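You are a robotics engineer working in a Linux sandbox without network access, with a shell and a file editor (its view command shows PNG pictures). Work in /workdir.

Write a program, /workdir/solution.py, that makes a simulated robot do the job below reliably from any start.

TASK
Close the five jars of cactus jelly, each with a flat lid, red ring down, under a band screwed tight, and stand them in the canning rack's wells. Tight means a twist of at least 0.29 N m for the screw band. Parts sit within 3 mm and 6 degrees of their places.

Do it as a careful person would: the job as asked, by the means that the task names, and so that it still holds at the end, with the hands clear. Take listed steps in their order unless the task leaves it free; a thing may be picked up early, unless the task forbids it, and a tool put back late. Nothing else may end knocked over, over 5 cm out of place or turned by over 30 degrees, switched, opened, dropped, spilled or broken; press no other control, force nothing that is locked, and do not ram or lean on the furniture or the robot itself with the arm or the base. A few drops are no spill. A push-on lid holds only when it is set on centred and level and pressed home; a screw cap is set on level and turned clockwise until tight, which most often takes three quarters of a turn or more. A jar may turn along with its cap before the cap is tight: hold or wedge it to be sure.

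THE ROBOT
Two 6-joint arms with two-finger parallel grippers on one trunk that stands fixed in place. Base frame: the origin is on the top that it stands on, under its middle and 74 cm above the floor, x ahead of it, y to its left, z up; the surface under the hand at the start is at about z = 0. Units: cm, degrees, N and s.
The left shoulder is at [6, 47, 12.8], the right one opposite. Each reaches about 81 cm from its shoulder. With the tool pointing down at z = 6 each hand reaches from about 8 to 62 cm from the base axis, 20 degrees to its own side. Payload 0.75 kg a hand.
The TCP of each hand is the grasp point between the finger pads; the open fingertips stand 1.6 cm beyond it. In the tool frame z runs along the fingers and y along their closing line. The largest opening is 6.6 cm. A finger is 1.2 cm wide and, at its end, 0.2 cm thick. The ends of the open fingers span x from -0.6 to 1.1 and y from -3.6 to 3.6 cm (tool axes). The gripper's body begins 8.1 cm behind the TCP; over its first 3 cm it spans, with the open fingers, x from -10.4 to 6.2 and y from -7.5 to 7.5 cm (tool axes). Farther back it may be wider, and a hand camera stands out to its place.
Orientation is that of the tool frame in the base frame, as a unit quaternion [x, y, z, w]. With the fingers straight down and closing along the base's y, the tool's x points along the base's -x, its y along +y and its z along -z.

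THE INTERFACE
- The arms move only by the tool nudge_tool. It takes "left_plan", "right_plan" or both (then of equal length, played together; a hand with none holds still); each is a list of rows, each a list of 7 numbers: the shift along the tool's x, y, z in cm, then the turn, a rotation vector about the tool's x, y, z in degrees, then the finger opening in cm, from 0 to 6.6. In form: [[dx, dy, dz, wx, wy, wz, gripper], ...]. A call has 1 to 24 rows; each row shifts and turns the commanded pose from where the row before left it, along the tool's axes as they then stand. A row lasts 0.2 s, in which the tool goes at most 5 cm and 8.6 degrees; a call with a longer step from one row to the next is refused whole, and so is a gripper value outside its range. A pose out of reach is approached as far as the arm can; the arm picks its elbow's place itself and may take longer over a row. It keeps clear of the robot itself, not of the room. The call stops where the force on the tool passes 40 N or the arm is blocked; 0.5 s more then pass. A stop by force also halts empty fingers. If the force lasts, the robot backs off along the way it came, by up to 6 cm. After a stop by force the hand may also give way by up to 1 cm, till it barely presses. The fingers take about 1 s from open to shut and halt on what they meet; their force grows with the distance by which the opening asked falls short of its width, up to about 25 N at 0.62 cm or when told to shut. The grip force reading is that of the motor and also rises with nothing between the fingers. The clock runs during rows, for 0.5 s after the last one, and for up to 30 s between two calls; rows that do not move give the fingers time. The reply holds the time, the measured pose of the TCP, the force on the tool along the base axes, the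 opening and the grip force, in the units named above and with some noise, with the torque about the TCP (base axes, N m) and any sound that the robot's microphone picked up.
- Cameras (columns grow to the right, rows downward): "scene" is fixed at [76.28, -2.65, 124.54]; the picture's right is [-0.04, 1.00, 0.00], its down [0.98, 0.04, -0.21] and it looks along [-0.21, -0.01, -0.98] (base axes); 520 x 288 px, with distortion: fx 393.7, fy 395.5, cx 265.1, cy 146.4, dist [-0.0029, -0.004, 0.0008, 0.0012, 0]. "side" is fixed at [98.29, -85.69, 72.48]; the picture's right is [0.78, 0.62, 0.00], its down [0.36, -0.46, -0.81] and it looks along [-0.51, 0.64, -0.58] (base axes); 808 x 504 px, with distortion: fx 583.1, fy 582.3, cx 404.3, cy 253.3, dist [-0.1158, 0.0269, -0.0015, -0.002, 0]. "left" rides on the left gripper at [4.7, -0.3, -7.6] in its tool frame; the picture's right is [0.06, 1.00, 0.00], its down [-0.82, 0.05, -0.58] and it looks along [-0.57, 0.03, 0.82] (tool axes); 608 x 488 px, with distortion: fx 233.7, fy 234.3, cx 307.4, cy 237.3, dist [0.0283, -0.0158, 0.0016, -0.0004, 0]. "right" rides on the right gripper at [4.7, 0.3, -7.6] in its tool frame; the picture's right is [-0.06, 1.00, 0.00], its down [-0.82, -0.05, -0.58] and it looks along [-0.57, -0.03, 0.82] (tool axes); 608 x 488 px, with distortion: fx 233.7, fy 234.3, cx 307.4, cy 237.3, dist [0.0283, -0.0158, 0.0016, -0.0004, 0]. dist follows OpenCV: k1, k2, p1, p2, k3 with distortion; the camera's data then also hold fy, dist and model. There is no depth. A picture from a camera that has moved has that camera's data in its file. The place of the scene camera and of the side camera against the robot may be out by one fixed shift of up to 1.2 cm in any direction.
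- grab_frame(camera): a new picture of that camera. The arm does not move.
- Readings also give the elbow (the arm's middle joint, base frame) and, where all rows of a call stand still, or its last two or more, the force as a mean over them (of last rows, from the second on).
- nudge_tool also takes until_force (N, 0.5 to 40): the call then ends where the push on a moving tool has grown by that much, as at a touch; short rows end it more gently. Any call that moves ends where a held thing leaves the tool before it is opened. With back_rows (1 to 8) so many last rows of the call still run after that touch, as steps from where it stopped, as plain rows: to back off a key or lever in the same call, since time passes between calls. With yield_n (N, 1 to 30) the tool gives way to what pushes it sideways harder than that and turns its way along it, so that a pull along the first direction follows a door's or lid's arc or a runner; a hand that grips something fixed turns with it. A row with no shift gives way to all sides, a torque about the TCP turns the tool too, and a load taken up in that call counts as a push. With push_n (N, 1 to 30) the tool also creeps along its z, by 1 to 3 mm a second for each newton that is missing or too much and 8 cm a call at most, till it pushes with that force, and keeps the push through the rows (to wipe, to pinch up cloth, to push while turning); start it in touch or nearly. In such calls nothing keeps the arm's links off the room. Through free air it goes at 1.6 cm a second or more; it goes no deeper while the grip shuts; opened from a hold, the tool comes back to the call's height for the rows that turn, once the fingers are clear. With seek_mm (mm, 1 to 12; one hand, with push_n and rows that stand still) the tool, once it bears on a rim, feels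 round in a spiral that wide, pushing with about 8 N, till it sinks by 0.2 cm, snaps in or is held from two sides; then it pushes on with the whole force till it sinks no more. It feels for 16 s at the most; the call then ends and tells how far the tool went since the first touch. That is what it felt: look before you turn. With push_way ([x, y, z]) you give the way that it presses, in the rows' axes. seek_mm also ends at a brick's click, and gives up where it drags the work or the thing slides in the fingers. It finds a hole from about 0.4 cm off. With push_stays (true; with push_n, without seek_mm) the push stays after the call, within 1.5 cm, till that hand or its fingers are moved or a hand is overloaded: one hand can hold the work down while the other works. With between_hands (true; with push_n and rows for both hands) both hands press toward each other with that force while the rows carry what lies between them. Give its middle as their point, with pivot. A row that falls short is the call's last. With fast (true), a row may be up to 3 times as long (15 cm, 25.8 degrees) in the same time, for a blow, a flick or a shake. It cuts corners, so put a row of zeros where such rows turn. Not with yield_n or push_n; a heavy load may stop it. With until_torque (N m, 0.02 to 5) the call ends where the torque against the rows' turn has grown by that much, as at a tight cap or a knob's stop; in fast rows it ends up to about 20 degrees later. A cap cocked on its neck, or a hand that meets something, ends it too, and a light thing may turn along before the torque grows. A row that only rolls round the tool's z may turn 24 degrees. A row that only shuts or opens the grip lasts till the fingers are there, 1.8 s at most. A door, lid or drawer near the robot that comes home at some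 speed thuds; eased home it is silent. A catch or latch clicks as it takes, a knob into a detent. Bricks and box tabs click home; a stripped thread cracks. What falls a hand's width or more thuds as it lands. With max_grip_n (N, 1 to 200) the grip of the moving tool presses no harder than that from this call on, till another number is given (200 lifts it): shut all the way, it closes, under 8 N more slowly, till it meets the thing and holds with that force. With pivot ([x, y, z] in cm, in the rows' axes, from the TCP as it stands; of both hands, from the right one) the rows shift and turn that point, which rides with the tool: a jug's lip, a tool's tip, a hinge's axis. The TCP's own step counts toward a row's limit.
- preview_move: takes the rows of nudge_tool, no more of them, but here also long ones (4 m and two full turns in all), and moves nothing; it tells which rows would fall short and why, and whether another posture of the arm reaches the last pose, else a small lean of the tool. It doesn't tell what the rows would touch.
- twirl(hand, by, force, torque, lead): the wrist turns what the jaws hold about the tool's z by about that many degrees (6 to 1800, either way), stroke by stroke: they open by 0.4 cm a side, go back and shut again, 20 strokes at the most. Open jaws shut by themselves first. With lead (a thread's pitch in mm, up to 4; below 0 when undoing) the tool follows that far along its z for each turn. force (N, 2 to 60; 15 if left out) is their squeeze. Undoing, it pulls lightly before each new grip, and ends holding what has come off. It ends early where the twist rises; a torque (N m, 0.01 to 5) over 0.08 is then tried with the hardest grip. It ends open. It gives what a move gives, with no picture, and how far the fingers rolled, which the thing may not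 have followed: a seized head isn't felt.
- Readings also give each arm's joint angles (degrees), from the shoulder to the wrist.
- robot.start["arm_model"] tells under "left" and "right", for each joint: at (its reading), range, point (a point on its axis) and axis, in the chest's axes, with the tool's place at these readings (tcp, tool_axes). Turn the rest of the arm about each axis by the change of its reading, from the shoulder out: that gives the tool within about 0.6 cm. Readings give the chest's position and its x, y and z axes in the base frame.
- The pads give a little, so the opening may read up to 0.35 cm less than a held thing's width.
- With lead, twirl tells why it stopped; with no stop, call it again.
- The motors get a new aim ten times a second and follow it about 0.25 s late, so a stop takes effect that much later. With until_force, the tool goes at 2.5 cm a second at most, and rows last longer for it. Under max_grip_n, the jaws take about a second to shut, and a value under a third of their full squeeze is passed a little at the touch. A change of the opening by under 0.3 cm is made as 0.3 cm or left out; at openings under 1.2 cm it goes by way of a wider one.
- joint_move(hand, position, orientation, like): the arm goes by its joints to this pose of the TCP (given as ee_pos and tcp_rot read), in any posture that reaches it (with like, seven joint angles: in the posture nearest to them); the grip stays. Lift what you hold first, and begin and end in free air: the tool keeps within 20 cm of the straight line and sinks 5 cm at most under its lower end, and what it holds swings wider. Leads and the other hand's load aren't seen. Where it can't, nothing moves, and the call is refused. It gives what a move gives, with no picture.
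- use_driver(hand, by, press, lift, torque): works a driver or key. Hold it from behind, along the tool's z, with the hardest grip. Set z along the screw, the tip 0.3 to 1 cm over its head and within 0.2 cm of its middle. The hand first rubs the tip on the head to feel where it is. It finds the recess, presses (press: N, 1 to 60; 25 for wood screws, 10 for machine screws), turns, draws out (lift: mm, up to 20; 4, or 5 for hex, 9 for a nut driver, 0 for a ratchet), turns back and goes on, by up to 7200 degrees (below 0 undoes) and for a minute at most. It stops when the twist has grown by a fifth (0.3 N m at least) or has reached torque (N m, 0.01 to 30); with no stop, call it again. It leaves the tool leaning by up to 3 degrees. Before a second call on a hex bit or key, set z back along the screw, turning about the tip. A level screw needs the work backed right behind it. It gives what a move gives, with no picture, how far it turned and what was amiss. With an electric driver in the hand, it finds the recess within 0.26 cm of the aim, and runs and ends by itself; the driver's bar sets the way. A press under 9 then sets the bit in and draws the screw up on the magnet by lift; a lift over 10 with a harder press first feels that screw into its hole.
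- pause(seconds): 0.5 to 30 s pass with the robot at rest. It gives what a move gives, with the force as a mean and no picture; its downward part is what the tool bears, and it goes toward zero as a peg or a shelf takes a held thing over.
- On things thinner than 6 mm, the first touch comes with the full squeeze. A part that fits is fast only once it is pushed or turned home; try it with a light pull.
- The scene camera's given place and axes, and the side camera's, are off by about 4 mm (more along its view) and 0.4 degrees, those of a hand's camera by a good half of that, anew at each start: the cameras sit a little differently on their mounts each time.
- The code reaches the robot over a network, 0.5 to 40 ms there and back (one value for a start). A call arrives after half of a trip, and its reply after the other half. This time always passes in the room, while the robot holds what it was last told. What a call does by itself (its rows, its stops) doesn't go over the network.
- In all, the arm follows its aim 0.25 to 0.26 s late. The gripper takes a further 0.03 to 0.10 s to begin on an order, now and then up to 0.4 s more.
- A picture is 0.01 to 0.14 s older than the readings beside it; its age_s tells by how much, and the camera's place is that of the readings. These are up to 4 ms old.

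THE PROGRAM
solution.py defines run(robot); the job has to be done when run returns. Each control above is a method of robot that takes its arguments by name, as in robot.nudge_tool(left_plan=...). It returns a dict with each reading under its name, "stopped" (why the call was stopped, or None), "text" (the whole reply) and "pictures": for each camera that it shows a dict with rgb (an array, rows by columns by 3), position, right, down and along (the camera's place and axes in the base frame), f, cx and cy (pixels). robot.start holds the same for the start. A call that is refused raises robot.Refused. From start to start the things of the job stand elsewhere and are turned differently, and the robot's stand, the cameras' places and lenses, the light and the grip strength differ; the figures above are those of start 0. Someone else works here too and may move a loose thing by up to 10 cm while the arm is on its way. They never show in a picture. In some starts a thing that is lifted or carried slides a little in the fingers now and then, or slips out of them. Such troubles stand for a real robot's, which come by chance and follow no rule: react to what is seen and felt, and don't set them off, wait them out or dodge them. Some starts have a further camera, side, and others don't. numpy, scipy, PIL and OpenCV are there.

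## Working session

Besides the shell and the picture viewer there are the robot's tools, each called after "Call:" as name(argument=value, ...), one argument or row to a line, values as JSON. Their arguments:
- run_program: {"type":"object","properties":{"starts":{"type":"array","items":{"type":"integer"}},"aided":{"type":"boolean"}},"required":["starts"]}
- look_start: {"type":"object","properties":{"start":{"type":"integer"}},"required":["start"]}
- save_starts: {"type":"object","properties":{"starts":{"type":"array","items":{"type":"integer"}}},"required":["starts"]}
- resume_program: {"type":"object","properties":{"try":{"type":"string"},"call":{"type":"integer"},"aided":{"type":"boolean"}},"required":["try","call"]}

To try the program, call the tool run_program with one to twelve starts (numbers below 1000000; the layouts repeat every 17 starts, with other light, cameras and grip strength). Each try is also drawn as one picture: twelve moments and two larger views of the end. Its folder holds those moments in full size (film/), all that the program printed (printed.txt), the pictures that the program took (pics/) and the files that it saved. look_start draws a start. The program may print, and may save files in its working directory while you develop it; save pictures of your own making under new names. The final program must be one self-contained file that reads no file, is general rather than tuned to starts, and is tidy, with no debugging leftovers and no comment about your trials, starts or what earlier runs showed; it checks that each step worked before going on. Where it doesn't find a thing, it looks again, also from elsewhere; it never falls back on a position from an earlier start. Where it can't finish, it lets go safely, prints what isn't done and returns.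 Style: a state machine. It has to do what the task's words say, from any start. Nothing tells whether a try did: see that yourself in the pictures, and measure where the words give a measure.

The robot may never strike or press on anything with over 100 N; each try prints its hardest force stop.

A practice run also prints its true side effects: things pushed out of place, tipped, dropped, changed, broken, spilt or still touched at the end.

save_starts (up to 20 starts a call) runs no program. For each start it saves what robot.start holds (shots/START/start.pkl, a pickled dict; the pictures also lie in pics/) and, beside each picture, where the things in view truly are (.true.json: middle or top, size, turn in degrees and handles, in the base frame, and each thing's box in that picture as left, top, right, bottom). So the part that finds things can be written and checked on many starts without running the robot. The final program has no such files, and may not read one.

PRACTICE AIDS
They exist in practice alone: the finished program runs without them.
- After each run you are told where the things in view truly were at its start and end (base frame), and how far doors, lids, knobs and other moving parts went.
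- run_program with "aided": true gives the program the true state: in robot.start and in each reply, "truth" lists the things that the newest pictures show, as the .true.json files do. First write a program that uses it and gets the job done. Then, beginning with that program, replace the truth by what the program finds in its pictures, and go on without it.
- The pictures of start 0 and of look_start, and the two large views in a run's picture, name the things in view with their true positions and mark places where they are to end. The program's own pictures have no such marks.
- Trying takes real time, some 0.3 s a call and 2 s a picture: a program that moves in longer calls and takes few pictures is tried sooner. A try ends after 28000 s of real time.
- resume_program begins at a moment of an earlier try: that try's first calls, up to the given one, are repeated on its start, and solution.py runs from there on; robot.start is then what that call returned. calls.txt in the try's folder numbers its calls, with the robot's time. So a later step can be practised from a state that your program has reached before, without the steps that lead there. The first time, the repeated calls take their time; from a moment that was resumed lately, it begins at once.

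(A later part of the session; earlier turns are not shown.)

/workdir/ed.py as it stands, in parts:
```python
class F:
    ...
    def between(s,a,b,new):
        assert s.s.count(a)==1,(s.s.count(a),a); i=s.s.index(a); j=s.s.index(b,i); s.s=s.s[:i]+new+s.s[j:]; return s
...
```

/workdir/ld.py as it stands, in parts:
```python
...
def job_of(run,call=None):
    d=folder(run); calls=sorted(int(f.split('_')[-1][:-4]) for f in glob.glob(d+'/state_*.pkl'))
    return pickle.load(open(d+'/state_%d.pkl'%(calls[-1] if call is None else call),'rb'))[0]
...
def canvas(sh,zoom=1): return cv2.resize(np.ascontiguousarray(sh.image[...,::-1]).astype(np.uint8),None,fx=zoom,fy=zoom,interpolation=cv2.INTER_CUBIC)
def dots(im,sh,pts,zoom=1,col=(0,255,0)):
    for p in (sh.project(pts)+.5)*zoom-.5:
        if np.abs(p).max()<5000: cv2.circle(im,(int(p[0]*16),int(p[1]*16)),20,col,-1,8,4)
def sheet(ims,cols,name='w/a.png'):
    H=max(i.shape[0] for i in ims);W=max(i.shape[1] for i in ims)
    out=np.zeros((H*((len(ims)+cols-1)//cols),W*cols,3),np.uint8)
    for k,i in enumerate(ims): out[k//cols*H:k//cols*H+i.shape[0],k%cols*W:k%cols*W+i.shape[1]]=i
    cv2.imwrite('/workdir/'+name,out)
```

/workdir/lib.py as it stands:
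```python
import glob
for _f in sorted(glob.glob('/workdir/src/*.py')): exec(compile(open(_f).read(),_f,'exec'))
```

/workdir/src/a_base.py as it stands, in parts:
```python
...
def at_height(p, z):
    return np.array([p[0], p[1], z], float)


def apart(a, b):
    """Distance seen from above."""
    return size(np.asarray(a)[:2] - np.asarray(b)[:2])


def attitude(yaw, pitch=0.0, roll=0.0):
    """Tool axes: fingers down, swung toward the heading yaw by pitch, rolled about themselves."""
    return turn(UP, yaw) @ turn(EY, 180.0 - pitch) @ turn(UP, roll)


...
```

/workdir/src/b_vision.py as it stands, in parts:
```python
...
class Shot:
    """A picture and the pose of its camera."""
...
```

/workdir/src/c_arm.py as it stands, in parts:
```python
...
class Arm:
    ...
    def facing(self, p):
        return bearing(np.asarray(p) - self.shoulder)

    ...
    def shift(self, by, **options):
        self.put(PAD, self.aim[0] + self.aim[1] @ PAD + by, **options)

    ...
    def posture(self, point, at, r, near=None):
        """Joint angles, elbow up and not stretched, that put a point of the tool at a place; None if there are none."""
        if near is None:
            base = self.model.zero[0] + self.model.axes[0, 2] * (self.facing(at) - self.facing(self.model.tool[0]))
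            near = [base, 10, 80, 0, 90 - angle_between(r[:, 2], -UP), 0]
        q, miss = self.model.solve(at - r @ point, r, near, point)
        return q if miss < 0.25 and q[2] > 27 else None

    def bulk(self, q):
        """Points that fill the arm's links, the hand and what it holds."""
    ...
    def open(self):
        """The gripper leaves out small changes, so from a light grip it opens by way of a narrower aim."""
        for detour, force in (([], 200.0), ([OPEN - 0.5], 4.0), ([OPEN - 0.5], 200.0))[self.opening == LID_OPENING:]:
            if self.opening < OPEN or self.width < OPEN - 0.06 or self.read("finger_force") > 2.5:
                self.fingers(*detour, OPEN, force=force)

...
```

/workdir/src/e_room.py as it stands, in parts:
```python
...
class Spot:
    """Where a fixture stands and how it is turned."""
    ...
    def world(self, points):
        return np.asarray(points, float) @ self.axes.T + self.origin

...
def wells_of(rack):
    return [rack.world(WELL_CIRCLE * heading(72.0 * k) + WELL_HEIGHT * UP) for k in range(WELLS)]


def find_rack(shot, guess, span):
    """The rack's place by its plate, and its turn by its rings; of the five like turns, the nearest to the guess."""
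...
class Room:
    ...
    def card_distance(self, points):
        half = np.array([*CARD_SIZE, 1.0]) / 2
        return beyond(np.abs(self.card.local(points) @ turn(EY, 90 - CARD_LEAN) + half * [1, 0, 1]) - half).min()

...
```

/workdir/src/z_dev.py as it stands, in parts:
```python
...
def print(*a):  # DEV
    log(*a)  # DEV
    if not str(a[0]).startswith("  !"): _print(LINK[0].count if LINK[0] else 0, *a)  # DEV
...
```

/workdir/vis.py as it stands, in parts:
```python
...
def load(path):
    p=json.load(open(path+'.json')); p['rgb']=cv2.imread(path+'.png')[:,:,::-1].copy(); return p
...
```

```bash
cd /workdir && cat e6.py ld.py ed.py; ls; ls runs | tail -20
```

```text
from lib import *
def go(job,trials):
    LINK[0]=job.link
    def state(tag):
        F=arm.read('contact_force'); w=arm.width; f=float(arm.read('finger_force')); p,rr=arm.pose
        sh=arm.look(); t=nearest_true(job.link,'jelly jar',jar.centre-4.8*UP)
        c=p+rr@G-jar.foot
        log('  %-6s a %.2f y %.2f h %.2f w %.2f f %.0f'%(tag,c@ah,c@rr[:,1],c[2],w,f),'F',(F@np.array([ah,rr[:,1],UP]).T).round(0),'jar %.1f %.1f %.1f'%tuple((np.array(t['centre'])-t0)@np.array([ah,rr[:,1],UP]).T),t['tilt'],t['yaw'])
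    for hand,pitch,d,low in trials:
        arm=job.make_way_for(getattr(job,hand)); arm.open()
        band=locate(arm.view(job.work.centre,17,40),'band',job.work.centre+0.42*UP,UP,2.5,0.8,2.0)
        t0=np.array(nearest_true(job.link,'jelly jar',band.centre-4.8*UP)['centre'])
        jar=Part('closed jar',band.centre); job.work.centre=band.centre-0.42*UP
        yaw=arm.facing(jar.centre); r=attitude(yaw,pitch); ah=heading(yaw)
        G=np.array([0.88+0.2*d,0,1.56-d]); drop=(r@(G-[0.88,0,1.56]))[2]
        log('== trial',hand,pitch,d,low,band.centre,'drop %.1f'%drop)
        arm.travel(G,jar.centre+(drop+2.5)*UP,r,[job.work],exact=0.1)
        s=locate(arm.look(),'band',jar.centre,UP,1.0,0.5,2.0); log('   close look',s.centre-jar.centre,'q %.2f %.2f'%(s.quality,s.shown))
        if s.quality>0.4: jar=Part('closed jar',s.centre)
        arm.put(G,jar.centre+(drop+0.5)*UP,step=0.6,exact=0.05); state('over')
        for h in (11,10,9.3,8.7,low):
            arm.put(G,jar.foot+h*UP,step=0.3); state('down')
        arm.fingers(5.0); state('shut'); arm.hold(jar,4.0)
        try:
            arm.shift(2*UP,step=0.5); state('lift')
            arm.shift(-5*ah,step=2.5); arm.shift(5*ah,step=2.5); job.link.call('pause',seconds=5); state('wait')
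            arm.shift(-2*UP,step=0.4,learn=False); arm.load=0; arm.shift(0*UP,learn=False); state('set')
        except Trouble as t:
            log('Trouble',t); break
        arm.let_go(); state('open')
        arm.shift(2*UP,step=0.4); state('up'); arm.shift((drop+2)*UP,step=0.8); state('clear')
    raise SystemExit
from lib import *; import builtins; print=builtins.print
import glob,json,os
def folder(run): return sorted(glob.glob('/workdir/runs/%s*'%run))[0]
def job_of(run,call=None):
    d=folder(run); calls=sorted(int(f.split('_')[-1][:-4]) for f in glob.glob(d+'/state_*.pkl'))
    return pickle.load(open(d+'/state_%d.pkl'%(calls[-1] if call is None else call),'rb'))[0]
def shots_of(run,job=None,want=None):
    """count -> shot"""
    d=folder(run); out={}
    pics=[f for f in sorted(glob.glob(d+'/pics/*.png'),key=lambda f:int(os.path.basename(f).split('_')[0])) if not os.path.basename(f).startswith('000_')]
    grabs=[int(l.split()[0]) for l in open(d+'/calls.txt') if 'grab_frame' in l][-len(pics):]
    by=dict(zip(grabs,pics))
    for count,hand,origin,axes,tool,q,width,focal,middle,dist,held in pickle.load(open(d+'/shots.pkl','rb')):
        if count not in by or want and not want(count,held): continue
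        f=by[count]; assert hand in f,(f,hand)
        sh=Shot(dict(rgb=cv2.imread(f)[...,::-1],position=origin,right=axes[0],down=axes[1],along=axes[2],f=focal[0],fy=focal[1],cx=middle[0],cy=middle[1],dist=dist))
        sh.tool,sh.q,sh.hand,sh.width,sh.file=tool,q,hand,width,f; sh.held=held and Part(*held)
        sh.hide_fingers(*tool,width)
        if job: getattr(job,hand).place(sh)
        out[count]=sh
    return out
def canvas(sh,zoom=1): return cv2.resize(np.ascontiguousarray(sh.image[...,::-1]).astype(np.uint8),None,fx=zoom,fy=zoom,interpolation=cv2.INTER_CUBIC)
def dots(im,sh,pts,zoom=1,col=(0,255,0)):
    for p in (sh.project(pts)+.5)*zoom-.5:
        if np.abs(p).max()<5000: cv2.circle(im,(int(p[0]*16),int(p[1]*16)),20,col,-1,8,4)
def sheet(ims,cols,name='w/a.png'):
    H=max(i.shape[0] for i in ims);W=max(i.shape[1] for i in ims)
    out=np.zeros((H*((len(ims)+cols-1)//cols),W*cols,3),np.uint8)
    for k,i in enumerate(ims): out[k//cols*H:k//cols*H+i.shape[0],k%cols*W:k%cols*W+i.shape[1]]=i
    cv2.imwrite('/workdir/'+name,out)
class F:
    def __init__(s,p): s.p='/workdir/src/'+p; s.s=open(s.p).read()
    def rep(s,a,b):
        assert s.s.count(a)==1,(s.s.count(a),a); s.s=s.s.replace(a,b); return s
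    def between(s,a,b,new):
        assert s.s.count(a)==1,(s.s.count(a),a); i=s.s.index(a); j=s.s.index(b,i); s.s=s.s[:i]+new+s.s[j:]; return s
    def __enter__(s): return s
    def __exit__(s,t,*a):
        if t is None: open(s.p,'w').write(s.s)
__pycache__
an1.py
an2.py
an3.py
an4.py
an5.py
an6.py
ctl.py
dev.py
dv.sh
e1.py
e2.py
e3.py
e4.py
e5.py
e6.py
e7.py
e8.py
ed.py
exp.py
kin.py
ld.py
lib.py
mont.py
off.py
old
pics
plot.py
runs
shots
solution.py
src
start0
t1.py
t10.py
t11.py
t12.py
t13.py
t14.py
t15.py
t16.py
t17.py
t18.py
t19.py
t2.py
t20.py
t21.py
t22.py
t3.py
t30.py
t31.py
t32.py
t33.py
t4.py
t5.py
t6.py
t7.py
t8.py
t9.py
vis.py
w
058_start7
059_start1
060_start1
061_start1
062_start1
062_start2
062_start3
062_start5
062_start6
062_start8
063_start1
063_start6
064_start1
065_start1
066_start1
067_start1
068_start1
069_start1
070_start1
071_start1
```

View /workdir/start0/pics/000_side.png

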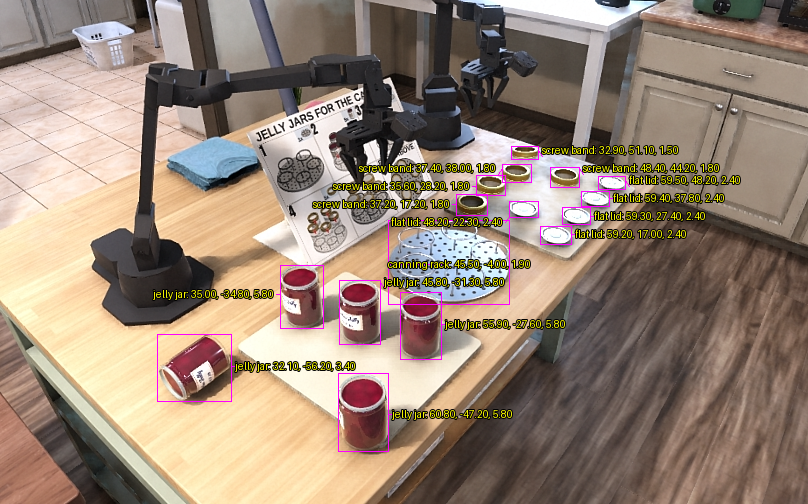

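```bash
cd /workdir && cat runs/069_start1/log.txt | cut -c1-200 | tail -70; ls runs/069_start1 runs/069_start1/pics | head -80
```

```text
316 == trial left 30 5.0 8.2 [39.56 10.49 11.18] drop 3.8
319    close look [ 0.07 -0.1  -0.  ] q 0.72 0.61
326   over   a -0.01 y 0.03 h 14.40 w 6.59 f 0 F [-2. -0. -1.] jar 0.0 0.0 0.0 0 88.0
328   down   a 0.01 y -0.20 h 11.11 w 6.59 f 0 F [ 1. -1.  3.] jar 0.0 0.0 0.0 0 88.0
330   down   a 0.03 y -0.11 h 10.06 w 6.59 f 0 F [1. 0. 3.] jar 0.0 0.0 0.0 0 88.0
332   down   a 0.03 y -0.01 h 9.28 w 6.59 f 0 F [ 1. -1.  3.] jar 0.0 0.0 0.0 0 88.0
334   down   a 0.06 y -0.10 h 8.81 w 6.59 f 0 F [2. 1. 2.] jar 0.0 0.0 0.0 0 88.0
336   down   a 0.06 y -0.12 h 8.22 w 6.59 f 0 F [1. 0. 2.] jar 0.0 0.0 0.0 0 88.0
338   shut   a 0.12 y -0.12 h 8.20 w 6.19 f 32 F [1. 2. 7.] jar 0.0 0.0 0.0 0 88.0
340   lift   a -0.02 y 0.01 h 10.02 w 6.19 f 32 F [  1.   1. -10.] jar -0.1 0.1 1.9 1 88.0
344   wait   a 0.13 y -0.19 h 10.32 w 6.19 f 32 F [-8.  1. -5.] jar -0.1 -0.1 2.1 1 88.0
347   set    a 0.02 y -0.18 h 8.23 w 6.19 f 32 F [ 8. -0. -3.] jar -0.1 -0.1 0.0 1 88.0
349   open   a 0.01 y -0.17 h 8.28 w 6.59 f 0 F [ 7.  0. -2.] jar -0.2 -0.1 0.0 0 88.0
351   up     a 0.13 y -0.02 h 10.45 w 6.59 f 0 F [-0. -1. -6.] jar -0.2 -0.1 0.0 0 88.0
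353   clear  a -0.02 y 0.11 h 15.98 w 6.59 f 0 F [ 1.  0. -4.] jar -0.2 -0.1 0.0 0 88.0
355 == trial left 45 5.0 8.2 [39.44 10.6  11.17] drop 2.8
358    close look [ 0.01 -0.02 -0.05] q 0.76 0.51
364   over   a -0.00 y 0.00 h 13.32 w 6.59 f 0 F [ 3. -1.  0.] jar 0.0 0.0 0.0 0 88.0
366   down   a -0.22 y -0.04 h 10.85 w 6.59 f 0 F [2. 1. 3.] jar 0.0 0.0 0.0 0 88.0
368   down   a -0.03 y -0.08 h 10.02 w 6.59 f 0 F [ 0. -0.  3.] jar 0.0 0.0 0.0 0 88.0
370   down   a 0.10 y 0.06 h 9.42 w 6.59 f 0 F [1. 1. 3.] jar 0.0 0.0 0.0 0 88.0
372   down   a 0.03 y 0.04 h 8.69 w 6.59 f 0 F [ 2. -1.  4.] jar 0.0 0.0 0.0 0 88.0
374   down   a -0.05 y -0.12 h 8.22 w 6.59 f 0 F [ 2. -2.  3.] jar 0.0 0.0 0.0 0 88.0
376   shut   a -0.04 y -0.09 h 8.21 w 6.21 f 32 F [ 1. -0.  6.] jar 0.0 0.0 0.0 0 88.0
378   lift   a -0.00 y 0.01 h 10.09 w 6.21 f 31 F [  1.  -2. -11.] jar -0.0 0.1 1.9 0 88.0
382   wait   a -0.09 y -0.07 h 10.32 w 6.21 f 32 F [-7. -1. -4.] jar -0.1 0.1 2.1 0 88.0
385   set    a 0.16 y -0.04 h 8.22 w 6.21 f 33 F [ 7. -1. -0.] jar 0.2 0.1 0.0 0 88.0
387   open   a 0.17 y 0.07 h 8.24 w 6.59 f 0 F [ 5.  1. -2.] jar 0.2 0.1 0.0 0 88.0
389   up     a 0.25 y -0.08 h 10.21 w 6.59 f 0 F [ 0. -1. -6.] jar 0.2 0.1 0.0 0 88.0
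391   clear  a -0.02 y 0.18 h 14.92 w 6.59 f 0 F [-0. -0. -5.] jar 0.2 0.1 0.0 0 88.0
394 == trial right 55 5.0 8.4 [39.48 10.06 11.31] drop 2.0
396   ! stop 396 ['right_ee_pos: [41.27, 13.94, 17.34]', 'right_contact_force: [-1.8, -1.3, -0.8]', 'right_gripper_width: 6.59', 'right_elbow: [17.99, -26.4, 32.0]', "right joints allow a turn about t
runs/069_start1:
calls.txt
film
film.png
log.txt
pics
printed.txt
shots.pkl
solution.py

runs/069_start1/pics:
357_left.json
357_left.png
359_left.json
359_left.png
362_left.json
362_left.png
369_left.json
369_left.png
371_left.json
371_left.png
373_left.json
373_left.png
375_left.json
375_left.png
377_left.json
377_left.png
379_left.json
379_left.png
381_left.json
381_left.png
383_left.json
383_left.png
388_left.json
388_left.png
391_left.json
391_left.png
393_left.json
393_left.png
395_left.json
395_left.png
397_left.json
397_left.png
399_left.json
399_left.png
402_left.json
402_left.png
408_left.json
408_left.png
410_left.json
410_left.png
412_left.json
412_left.png
414_left.json
414_left.png
416_left.json
416_left.png
418_left.json
418_left.png
420_left.json
420_left.png
422_left.json
422_left.png
427_left.json
427_left.png
430_left.json
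430_left.png
432_left.json
432_left.png
434_left.json
434_left.png
436_left.json
436_left.png
439_right.json
439_right.png
```

```bash
cd /workdir && cat > t34.py <<'E'
from ld import *
a=cv2.imread('runs/069_start1/pics/379_left.png'); b=cv2.imread('start0/pics/000_side.png')
import pickle
s=pickle.load(open('shots/0/start.pkl','rb')); b=np.ascontiguousarray(np.asarray(s['pictures']['side']['rgb'])[...,::-1])
c=cv2.resize(b[80:200,320:440],None,fx=5,fy=5,interpolation=cv2.INTER_CUBIC)
g=lambda im:(255*(im/255.)**0.5).astype(np.uint8)
sheet([g(cv2.resize(a,None,fx=1.3,fy=1.3)),g(c)],2)
E
python t34.py; ls runs/069_start1/film; tail -3 runs/069_start1/log.txt | cut -c1-900
```

```text
00_481s.png
01_481s.png
02_510s.png
03_510s.png
04_510s.png
05_510s.png
06_537s.png
07_537s.png
08_537s.png
09_537s.png
10_563s.png
11_563s.png
391   clear  a -0.02 y 0.18 h 14.92 w 6.59 f 0 F [-0. -0. -5.] jar 0.2 0.1 0.0 0 88.0
394 == trial right 55 5.0 8.4 [39.48 10.06 11.31] drop 2.0
396   ! stop 396 ['right_ee_pos: [41.27, 13.94, 17.34]', 'right_contact_force: [-1.8, -1.3, -0.8]', 'right_gripper_width: 6.59', 'right_elbow: [17.99, -26.4, 32.0]', "right joints allow a turn about the tool's z of: [170.0, -170.0]", 'the right upper arm leant on something, up to 44 N', 'hardest press of base, trunk or arm so far: 44 N', 'stopped in row 1 (right hand): the arm was blocked (upper arm on something outside); the commanded pose is now the measured one'] 1
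```

View /workdir/w/a.png

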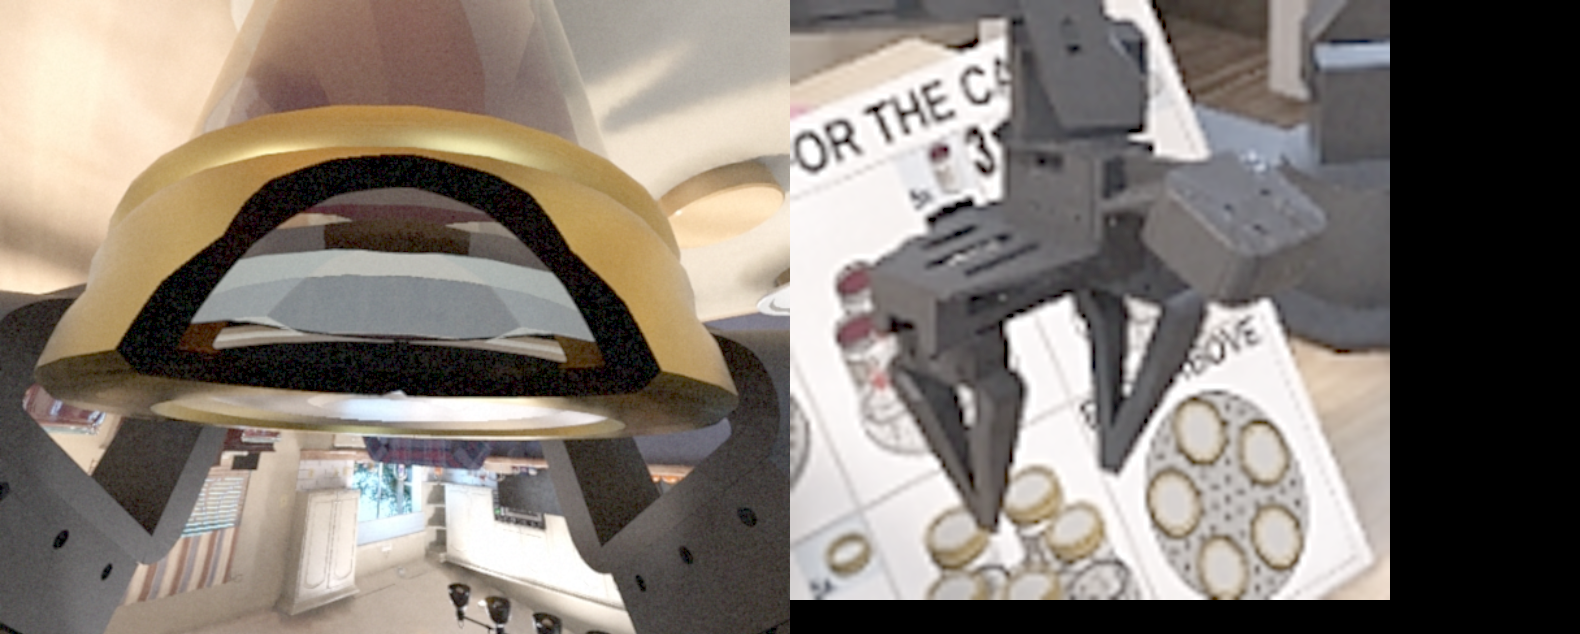

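```bash
cd /workdir && cat > t34.py <<'E'
from ld import *
s=pickle.load(open('shots/0/start.pkl','rb'))
g=lambda im:(255*(im/255.)**0.45).astype(np.uint8)
sh=Shot(s['pictures']['right']); p=np.array(s['right_ee_pos']); r=Rotation.from_quat(s['right_tcp_rot']).as_matrix()
im=g(canvas(sh,2))
outer=np.array([TIP_BACK,3.3+TIP_THICK,TIP_Z])
for sg in (1,-1):
    dots(im,sh,p+((outer+np.arange(0,9.1,.5)[:,None]*BACK_EDGE/1.5)*[1,sg,1])@r.T,2,(0,255,0))
    dots(im,sh,p+((outer-[0,TIP_THICK,0]+np.arange(0,9.1,.5)[:,None]*np.array([.2,.1,-1]))*[1,sg,1])@r.T,2,(0,0,255))
    dots(im,sh,p+((np.array([TIP_FRONT,3.3,TIP_Z])+np.arange(0,9.1,.5)[:,None]*FRONT_EDGE/3)*[1,sg,1])@r.T,2,(255,0,0))
sh=Shot(s['pictures']['side']); b=g(canvas(sh,6))
F=FINGER+[0,3.3,0]
for sg in (1,-1):
    dots(b,sh,p+((outer+np.arange(0,9.1,1)[:,None]*BACK_EDGE/1.5)*[1,sg,1])@r.T,6,(0,255,0))
    dots(b,sh,p+((np.array([TIP_FRONT,3.3,TIP_Z])+np.arange(0,9.1,1)[:,None]*FRONT_EDGE/3)*[1,sg,1])@r.T,6,(255,0,0))
sheet([im[300:],b[80*6:195*6,325*6:440*6]],2)
E
python t34.py
```

```text
(no output)
```

View /workdir/w/a.png

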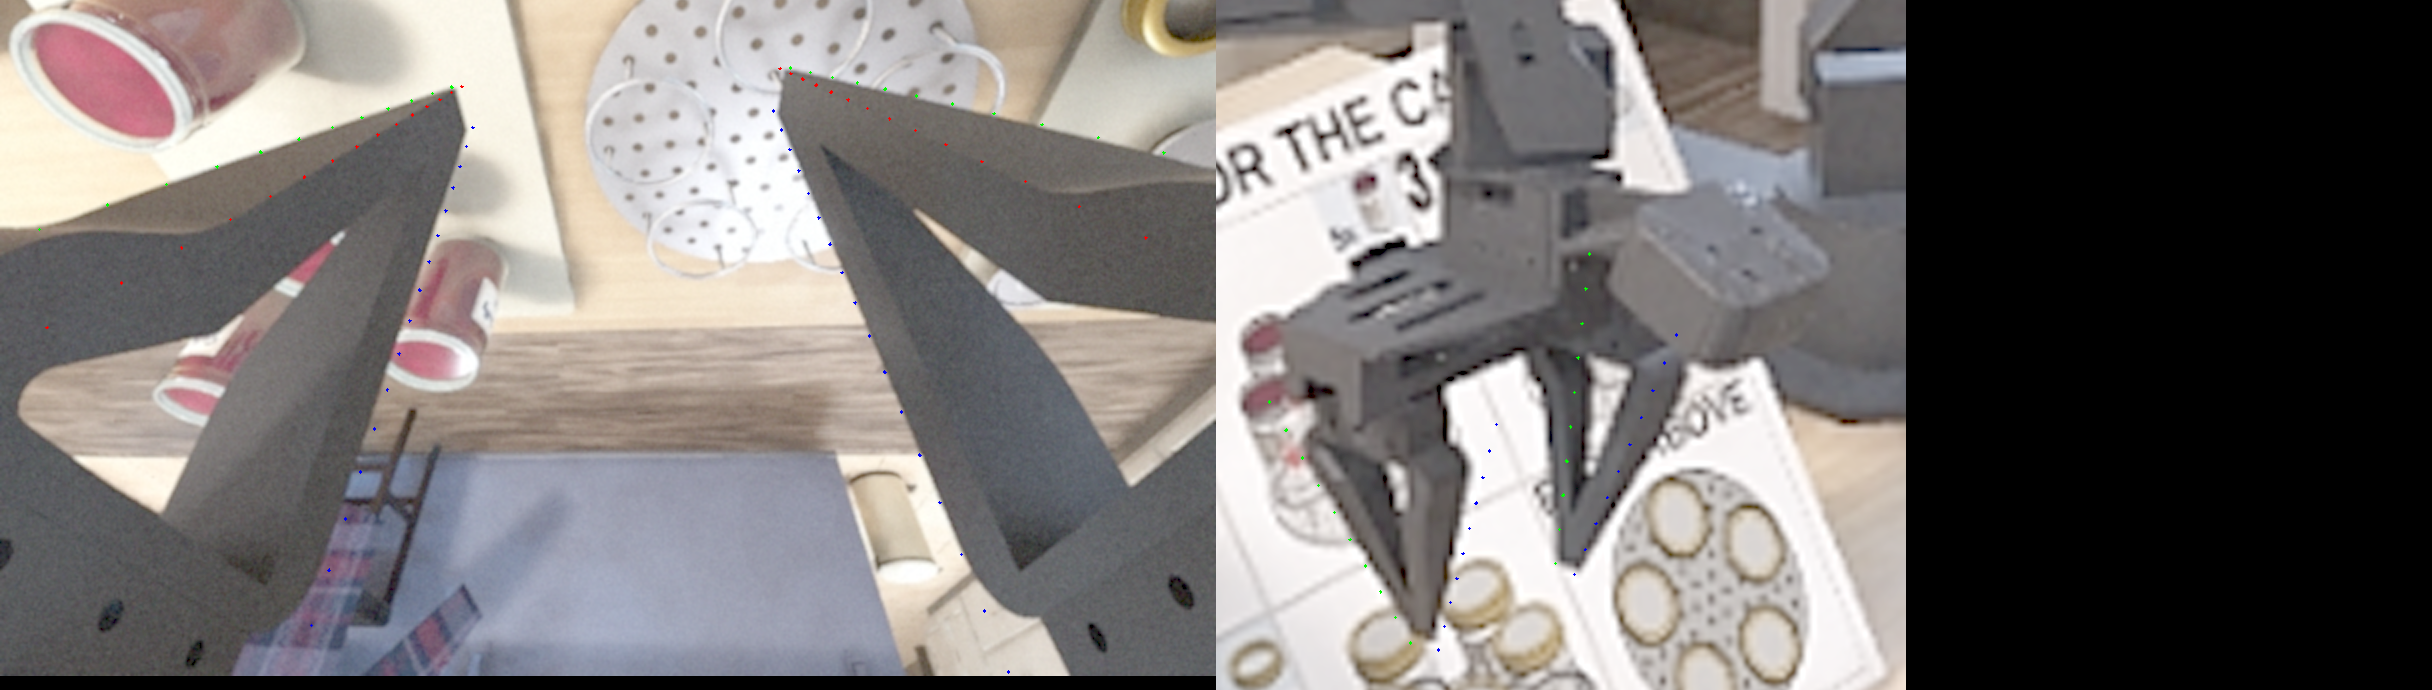

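```bash
cd /workdir && python - <<'E'
from ed import F
with F('c_arm.py') as f:
    f.between("FINGER = np.vstack(","# The links' undersides","""FINGER = np.vstack([box((-2.0, 2.35), (0.75, 4.3), (-5.6, -8.0)), *(
    np.linspace(tip, root, 8) for tip, root in (([TIP_BACK, TIP_THICK, TIP_Z], [2.3, 3.3, -5.4]), ([TIP_BACK, 0, TIP_Z], [2.3, 0.7, -5.4]),
                                               ([TIP_FRONT, 0, TIP_Z], [-2.3, 0.6, -4.4]), ([TIP_FRONT, TIP_THICK, TIP_Z], [-2.3, 2.6, -5.4])))])
""")
E
cat > t35.py <<'E'
from ld import *
import sys
class R: pass
def setup(n):
    s=pickle.load(open('shots/%d/start.pkl'%n,'rb')); robot=R(); robot.start=s
    job=Job(robot)
    tr=json.load(open(glob.glob('shots/%d/pics/*scene*.true.json'%n)[0]))
    return job,s,tr
if __name__=='__main__':
  job,s,tr=setup(0); print([t for t in (tr['things'] if isinstance(tr,dict) else tr) if 'rack' in t['name']])
  job=job_of('062_start1',314); arm=job.right
  G=np.array([1.88,0,-3.44]); c=np.array([39.48,10.06,11.31]); r=attitude(arm.facing(c),55)
  for h in (4.5,0,-1.8):
    q=arm.posture(G,c+h*UP,r); print(q, job.room.card_distance(arm.bulk(q)))
  print(job.room.card.origin,job.room.card.yaw)
E
python t35.py
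```

```text
[{'name': 'canning rack', 'centre': [45.5, -4.0, 1.9], 'size': [24.8, 24.8, 3.8], 'yaw': 92.0, 'tilt': 0, 'foot_top_z': [0.0, 3.8], 'box': [227, 92, 304, 170]}]
[59.77 40.89 58.2   0.87 24.55  1.25] 0.20118311812065742
[59.77 43.34 62.52  0.68 17.79  1.46] -0.06733493105102539
[59.78 44.61 63.73  0.55 15.31  1.6 ] -0.2531066473776875
[ 28.77 -14.78   0.  ] -1.625
```

```bash
cd /workdir && cat > t36.py <<'E'
from t35 import *
G=np.array([1.88,0,-3.44])
def best(job,arm,foot,pitch,offs=(0,15,-15,30,-30)):
    out=[]
    for off in offs:
        r=attitude(arm.facing(foot)+off,pitch); drop=(r@(G-[0.88,0,1.56]))[2]
        qs=[arm.posture(G,foot+h*UP,r) for h in (8.4,10.02+drop+1.0)]
        if all(q is not None for q in qs): out.append((min(job.room.card_distance(arm.bulk(q)) for q in qs),off))
    return max(out) if out else None
for n in range(17):
    job,s,tr=setup(n); room=job.room
    t=[t for t in (tr['things'] if isinstance(tr,dict) else tr) if 'rack' in t['name']][0]
    sc=Shot(s['pictures']['scene']); rack=find_rack(sc,Spot(*t['centre'][:2],0),2.0)
    room.shift(at_height(t['centre'],0)-rack.origin); room.rack=Spot(*t['centre'][:2],rack.yaw)
    st=room.mat.world(np.array([3.8,3.8,1.0])-np.array([*MAT_SIZE,0])/2)
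    print('L%d rack'%n,t['centre'][:2],'yaw %.0f (%.0f)'%(rack.yaw%72,t['yaw']%72),'card',room.card.origin[:2],'%.0f'%room.card.yaw,'station',st[:2])
    for name,foot in [('st',st)]+[('w%d'%k,at_height(w,0.8)) for k,w in enumerate(wells_of(room.rack))]:
        line='   %s %s '%(name,foot[:2].round(0))
        for arm in job.arms:
            line+=' | %s %.0f '%(arm.hand[0],apart(foot,arm.shoulder))
            for pitch in (25,35,45,55):
                b=best(job,arm,foot,pitch); line+=' %5s'%('-' if b is None else '%.1f'%min(b[0],9))
        print(line)
E
OMP_NUM_THREADS=1 python -u t36.py
```

```text
L0 rack [45.5, -4.0] yaw 39 (20) card [25.7 -2.6] -2 station [35.69 16.28]
   st [36. 16.]  | l 43    8.5   7.7   6.8   6.2 | r 70      -     -     -   1.5
   w0 [52. -9.]  | l 72      -     -     -     - | r 60    9.0   9.0   9.0   9.0
   w1 [52.  1.]  | l 65      -   9.0   9.0   9.0 | r 67      -     -   9.0   9.0
   w2 [43.  4.]  | l 57    9.0   9.0   9.0   9.0 | r 63      -   7.0   7.8   8.5
   w3 [37. -4.]  | l 60    5.3   6.7   7.6   8.1 | r 53    8.5   8.4   8.4   8.1
   w4 [ 43. -12.]  | l 70      -     -     -   4.3 | r 51    9.0   9.0   9.0   9.0
L1 rack [51.0, -10.0] yaw 36 (18) card [ 28.8  -14.45] -2 station [39.42 10.32]
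   st [39. 10.]  | l 50    9.0   9.0   8.1   7.8 | r 66      -     -  -0.2  -0.2
   w0 [ 58. -15.]  | l 81      -     -     -     - | r 61    3.3   4.1   4.7   5.1
   w1 [58. -5.]  | l 73      -     -     -     - | r 67      -     -   1.7   2.4
   w2 [48. -2.]  | l 65      -   9.0   9.0   9.0 | r 62   -0.0   0.6   1.4   1.9
   w3 [ 43. -10.]  | l 68      -     -   9.0   9.0 | r 52    4.5   5.6   6.3   6.6
   w4 [ 48. -18.]  | l 78      -     -     -     - | r 51    5.4   6.3   6.8   7.0
L2 rack [55.5, -9.0] yaw 45 (21) card [30.   -5.25] -9 station [42.19 10.31]
   st [42. 10.]  | l 52    8.8   8.1   7.1   6.3 | r 68      -     -   2.4   4.0
   w0 [ 63. -13.]  | l 83      -     -     -     - | r 66      -     -   9.0   9.0
   w1 [61. -3.]  | l 75      -     -     -     - | r 71      -     -     -   9.0
   w2 [52. -2.]  | l 67      -     -   6.6   7.7 | r 64      -   7.8   9.0   9.0
   w3 [ 47. -10.]  | l 71      -     -     -   0.9 | r 55    9.0   9.0   9.0   9.0
   w4 [ 54. -17.]  | l 80      -     -     -     - | r 57    9.0   9.0   9.0   9.0
L3 rack [52.1, -4.1] yaw 21 (3) card [26.75 -1.9 ] 1 station [35.54 15.89]
   st [36. 16.]  | l 43    8.2   7.4   6.3   5.8 | r 69      -     -     -   0.1
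   w0 [60. -1.]  | l 72      -     -     -     - | r 71      -     -     -   8.0
   w1 [52.  4.]  | l 63      -   9.0   9.0   9.0 | r 69      -     -     -   7.4
   w2 [44. -2.]  | l 62    6.5   8.7   9.0   9.0 | r 59    6.9   8.0   8.9   9.0
   w3 [ 48. -11.]  | l 71      -     -     -     - | r 55    9.0   9.0   9.0   9.0
   w4 [ 57. -11.]  | l 77      -     -     -     - | r 63      -   9.0   9.0   9.0
L4 rack [48.2, -8.7] yaw 36 (17) card [32.   -4.45] 1 station [38.48 10.32]
   st [38. 10.]  | l 49    6.2   5.4   4.5   3.8 | r 66      -     -  -0.4   0.1
   w0 [ 55. -14.]  | l 78      -     -     -     - | r 59    7.7   8.6   9.0   9.0
   w1 [55. -4.]  | l 71      -     -     -   7.0 | r 65      -   3.2   5.4   6.1
   w2 [46. -1.]  | l 62    4.6   7.1   8.3   9.0 | r 61    1.7   2.7   3.9   4.5
   w3 [40. -9.]  | l 65      -   0.0   2.7   3.8 | r 51    5.8   5.3   5.1   4.7
   w4 [ 46. -17.]  | l 75      -     -     -     - | r 50    8.9   9.0   9.0   9.0
L5 rack [48.9, -11.1] yaw 30 (15) card [ 31.45 -11.95] 7 station [40.66 11.64]
   st [41. 12.]  | l 50    9.0   9.0   9.0   8.7 | r 68      -     -  -0.5  -0.5
   w0 [56. -7.]  | l 74      -     -     -     - | r 64      -   0.4   2.3   3.4
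   w1 [47. -3.]  | l 65      -   9.0   9.0   9.0 | r 60    1.6   3.1   4.2   4.4
   w2 [ 41. -10.]  | l 67      -     -   6.3   6.4 | r 50    6.1   6.1   5.7   5.2
   w3 [ 46. -19.]  | l 77      -     -     -     - | r 49    7.5   7.3   6.9   6.4
   w4 [ 55. -17.]  | l 80      -     -     -     - | r 58    4.1   5.8   6.7   6.7
L6 rack [50.8, -7.8] yaw 54 (35) card [28.75 -9.55] 2 station [38.49 12.03]
   st [38. 12.]  | l 48    9.0   9.0   7.9   7.3 | r 67      -     -  -0.4   0.3
   w0 [ 59. -10.]  | l 78      -     -     -     - | r 64      -   5.7   6.7   7.2
   w1 [56. -1.]  | l 69      -     -     -   9.0 | r 68      -     -   3.0   4.1
   w2 [46. -1.]  | l 62      -   9.0   9.0   9.0 | r 61    1.9   3.5   4.9   5.3
   w3 [ 43. -10.]  | l 68      -     -   6.1   9.0 | r 52    7.6   8.0   8.0   7.9
   w4 [ 51. -16.]  | l 77      -     -     -     - | r 54    7.9   8.9   9.0   9.0
L7 rack [49.3, -11.5] yaw 30 (12) card [31.05 -9.8 ] -3 station [39.34 10.86]
   st [39. 11.]  | l 49    6.5   5.9   5.1   4.1 | r 67      -     -  -0.4   0.2
   w0 [57. -7.]  | l 74      -     -     -     - | r 64      -   5.5   6.6   7.3
   w1 [48. -3.]  | l 65      -   7.1   9.0   9.0 | r 60    3.7   5.1   5.9   6.4
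   w2 [ 41. -11.]  | l 67      -     -   4.5   6.1 | r 50    7.3   7.2   7.0   6.6
   w3 [ 46. -19.]  | l 77      -     -     -     - | r 49    9.0   9.0   9.0   9.0
   w4 [ 55. -17.]  | l 81      -     -     -     - | r 58    8.5   9.0   9.0   9.0
L8 rack [54.5, -9.8] yaw 34 (15) card [ 30.85 -12.  ] 6 station [40.49 10.33]
   st [40. 10.]  | l 50    9.0   9.0   9.0   8.6 | r 67      -     -  -0.4  -0.2
   w0 [61. -5.]  | l 76      -     -     -     - | r 69      -     -     -   0.6
   w1 [52. -2.]  | l 67      -     -   9.0   9.0 | r 65      -  -0.2   1.6   2.8
   w2 [ 46. -10.]  | l 69      -     -     -   9.0 | r 55    5.6   6.3   6.5   6.3
   w3 [ 52. -18.]  | l 79      -     -     -     - | r 54    6.1   7.4   7.7   7.7
   w4 [ 61. -15.]  | l 83      -     -     -     - | r 64      -   3.0   3.8   4.3
L9 rack [44.7, -3.4] yaw 38 (19) card [26.75 -4.45] 0 station [33.66 17.76]
   st [34. 18.]  | l 40    6.8   6.1   4.5   4.2 | r 70      -     -     -  -0.5
   w0 [52. -8.]  | l 72      -     -     -     - | r 60    9.0   9.0   9.0   9.0
   w1 [51.  2.]  | l 64      -   9.0   9.0   9.0 | r 66      -     -   7.8   8.6
   w2 [42.  4.]  | l 56    9.0   9.0   9.0   9.0 | r 63      -   5.1   5.8   6.2
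   w3 [36. -4.]  | l 59    6.3   6.8   6.8   6.5 | r 53    6.9   6.7   6.8   6.4
   w4 [ 42. -11.]  | l 69      -     -     -   6.0 | r 51    9.0   9.0   9.0   9.0
L10 rack [54.2, -10.1] yaw 10 (52) card [ 29.2  -13.55] 6 station [38.87 12.07]
   st [39. 12.]  | l 48    9.0   9.0   9.0   9.0 | r 68      -     -  -0.5  -0.3
   w0 [62. -9.]  | l 79      -     -     -     - | r 68      -     -   0.1   1.6
   w1 [55. -2.]  | l 69      -     -     -   9.0 | r 67      -     -  -0.3  -0.2
   w2 [47. -7.]  | l 67      -     -   9.0   9.0 | r 57    2.2   3.8   4.8   5.4
   w3 [ 48. -16.]  | l 76      -     -     -     - | r 53    5.2   6.5   7.2   7.2
   w4 [ 58. -17.]  | l 83      -     -     -     - | r 60    2.4   3.1   3.8   4.3
L11 rack [53.7, -10.9] yaw 34 (15) card [32.65  0.35] 0 station [41.46  8.59]
   st [41.  9.]  | l 52    7.1   6.8   6.2   5.7 | r 66      -     -   0.4   1.2
   w0 [61. -6.]  | l 76      -     -     -     - | r 68      -     -   7.1   9.0
   w1 [51. -3.]  | l 67      -     -   3.1   4.8 | r 63      -   6.2   7.4   8.2
   w2 [ 45. -11.]  | l 70      -     -     -  -0.4 | r 54    8.6   9.0   9.0   9.0
   w3 [ 51. -19.]  | l 80      -     -     -     - | r 53    9.0   9.0   9.0   9.0
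   w4 [ 60. -16.]  | l 83      -     -     -     - | r 63      -   9.0   9.0   9.0
L12 rack [50.8, -9.2] yaw 34 (16) card [29.85 -7.9 ] -12 station [40.61 10.01]
   st [41. 10.]  | l 51    6.4   5.7   4.8   3.9 | r 67      -     -   3.4   4.6
   w0 [58. -4.]  | l 73      -     -     -     - | r 67      -     -   9.0   9.0
   w1 [48. -1.]  | l 64      -   6.2   7.6   8.6 | r 62      -   8.6   9.0   9.0
   w2 [42. -9.]  | l 67      -     -   2.0   3.5 | r 53    9.0   9.0   9.0   9.0
   w3 [ 48. -17.]  | l 77      -     -     -     - | r 52    9.0   9.0   9.0   9.0
   w4 [ 57. -14.]  | l 80      -     -     -     - | r 61    9.0   9.0   9.0   9.0
L13 rack [57.1, -9.4] yaw 52 (35) card [ 29.45 -11.4 ] -2 station [40.41  9.29]
   st [40.  9.]  | l 51    9.0   8.7   7.9   6.9 | r 66      -     -   0.1   1.1
   w0 [ 65. -12.]  | l 84      -     -     -     - | r 68      -     -   5.1   6.8
   w1 [62. -3.]  | l 75      -     -     -     - | r 71      -     -     -     -
   w2 [52. -3.]  | l 68      -     -   9.0   9.0 | r 64      -   2.7   3.8   4.5
   w3 [ 49. -12.]  | l 73      -     -     -     - | r 56    5.9   7.0   7.8   8.0
   w4 [ 57. -18.]  | l 82      -     -     -     - | r 59    7.1   7.8   8.4   8.7
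L14 rack [52.3, -9.3] yaw 36 (18) card [ 31.45 -16.3 ] 1 station [41.87  8.81]
   st [42.  9.]  | l 52    9.0   9.0   9.0   8.7 | r 66      -     -  -0.4   0.2
   w0 [ 59. -14.]  | l 81      -     -     -     - | r 62      -   0.5   1.0   1.7
   w1 [59. -4.]  | l 74      -     -     -     - | r 68      -     -  -0.4  -0.4
   w2 [50. -1.]  | l 65      -   9.0   9.0   9.0 | r 63      -  -0.2   0.6   1.3
   w3 [44. -9.]  | l 68      -     -   9.0   9.0 | r 54    4.1   5.4   6.0   5.6
   w4 [ 50. -17.]  | l 78      -     -     -     - | r 53    4.5   5.7   6.5   6.8
L15 rack [47.9, -4.5] yaw 38 (19) card [29.75  6.25] 2 station [36.77 13.46]
   st [37. 13.]  | l 46    6.8   6.0   4.9   4.4 | r 68      -     -  -0.2   1.7
   w0 [55. -9.]  | l 74      -     -     -     - | r 62    9.0   9.0   9.0   9.0
   w1 [55.  1.]  | l 67      -     -   6.3   7.5 | r 68      -     -   9.0   9.0
   w2 [45.  3.]  | l 59    5.4   6.1   7.0   7.5 | r 64      -   6.9   8.2   9.0
   w3 [40. -5.]  | l 62    1.3   2.7   3.6   4.3 | r 54    8.3   7.4   6.5   6.0
   w4 [ 46. -12.]  | l 71      -     -     -     - | r 52    9.0   9.0   9.0   9.0
L16 rack [48.7, -11.3] yaw 38 (20) card [29.9  -5.95] -5 station [38.74  8.74]
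   st [39.  9.]  | l 50    6.9   6.1   5.1   4.6 | r 65      -   0.8   2.4   3.1
   w0 [ 56. -16.]  | l 80      -     -     -     - | r 58    9.0   9.0   9.0   9.0
   w1 [55. -6.]  | l 73      -     -     -     - | r 64      -   8.8   9.0   9.0
   w2 [46. -3.]  | l 64      -   5.2   7.1   8.0 | r 59    6.2   6.9   7.7   8.3
   w3 [ 40. -12.]  | l 68      -     -   0.6   2.3 | r 49    8.2   8.5   7.9   7.4
   w4 [ 46. -19.]  | l 78      -     -     -     - | r 49    9.0   9.0   9.0   9.0
```

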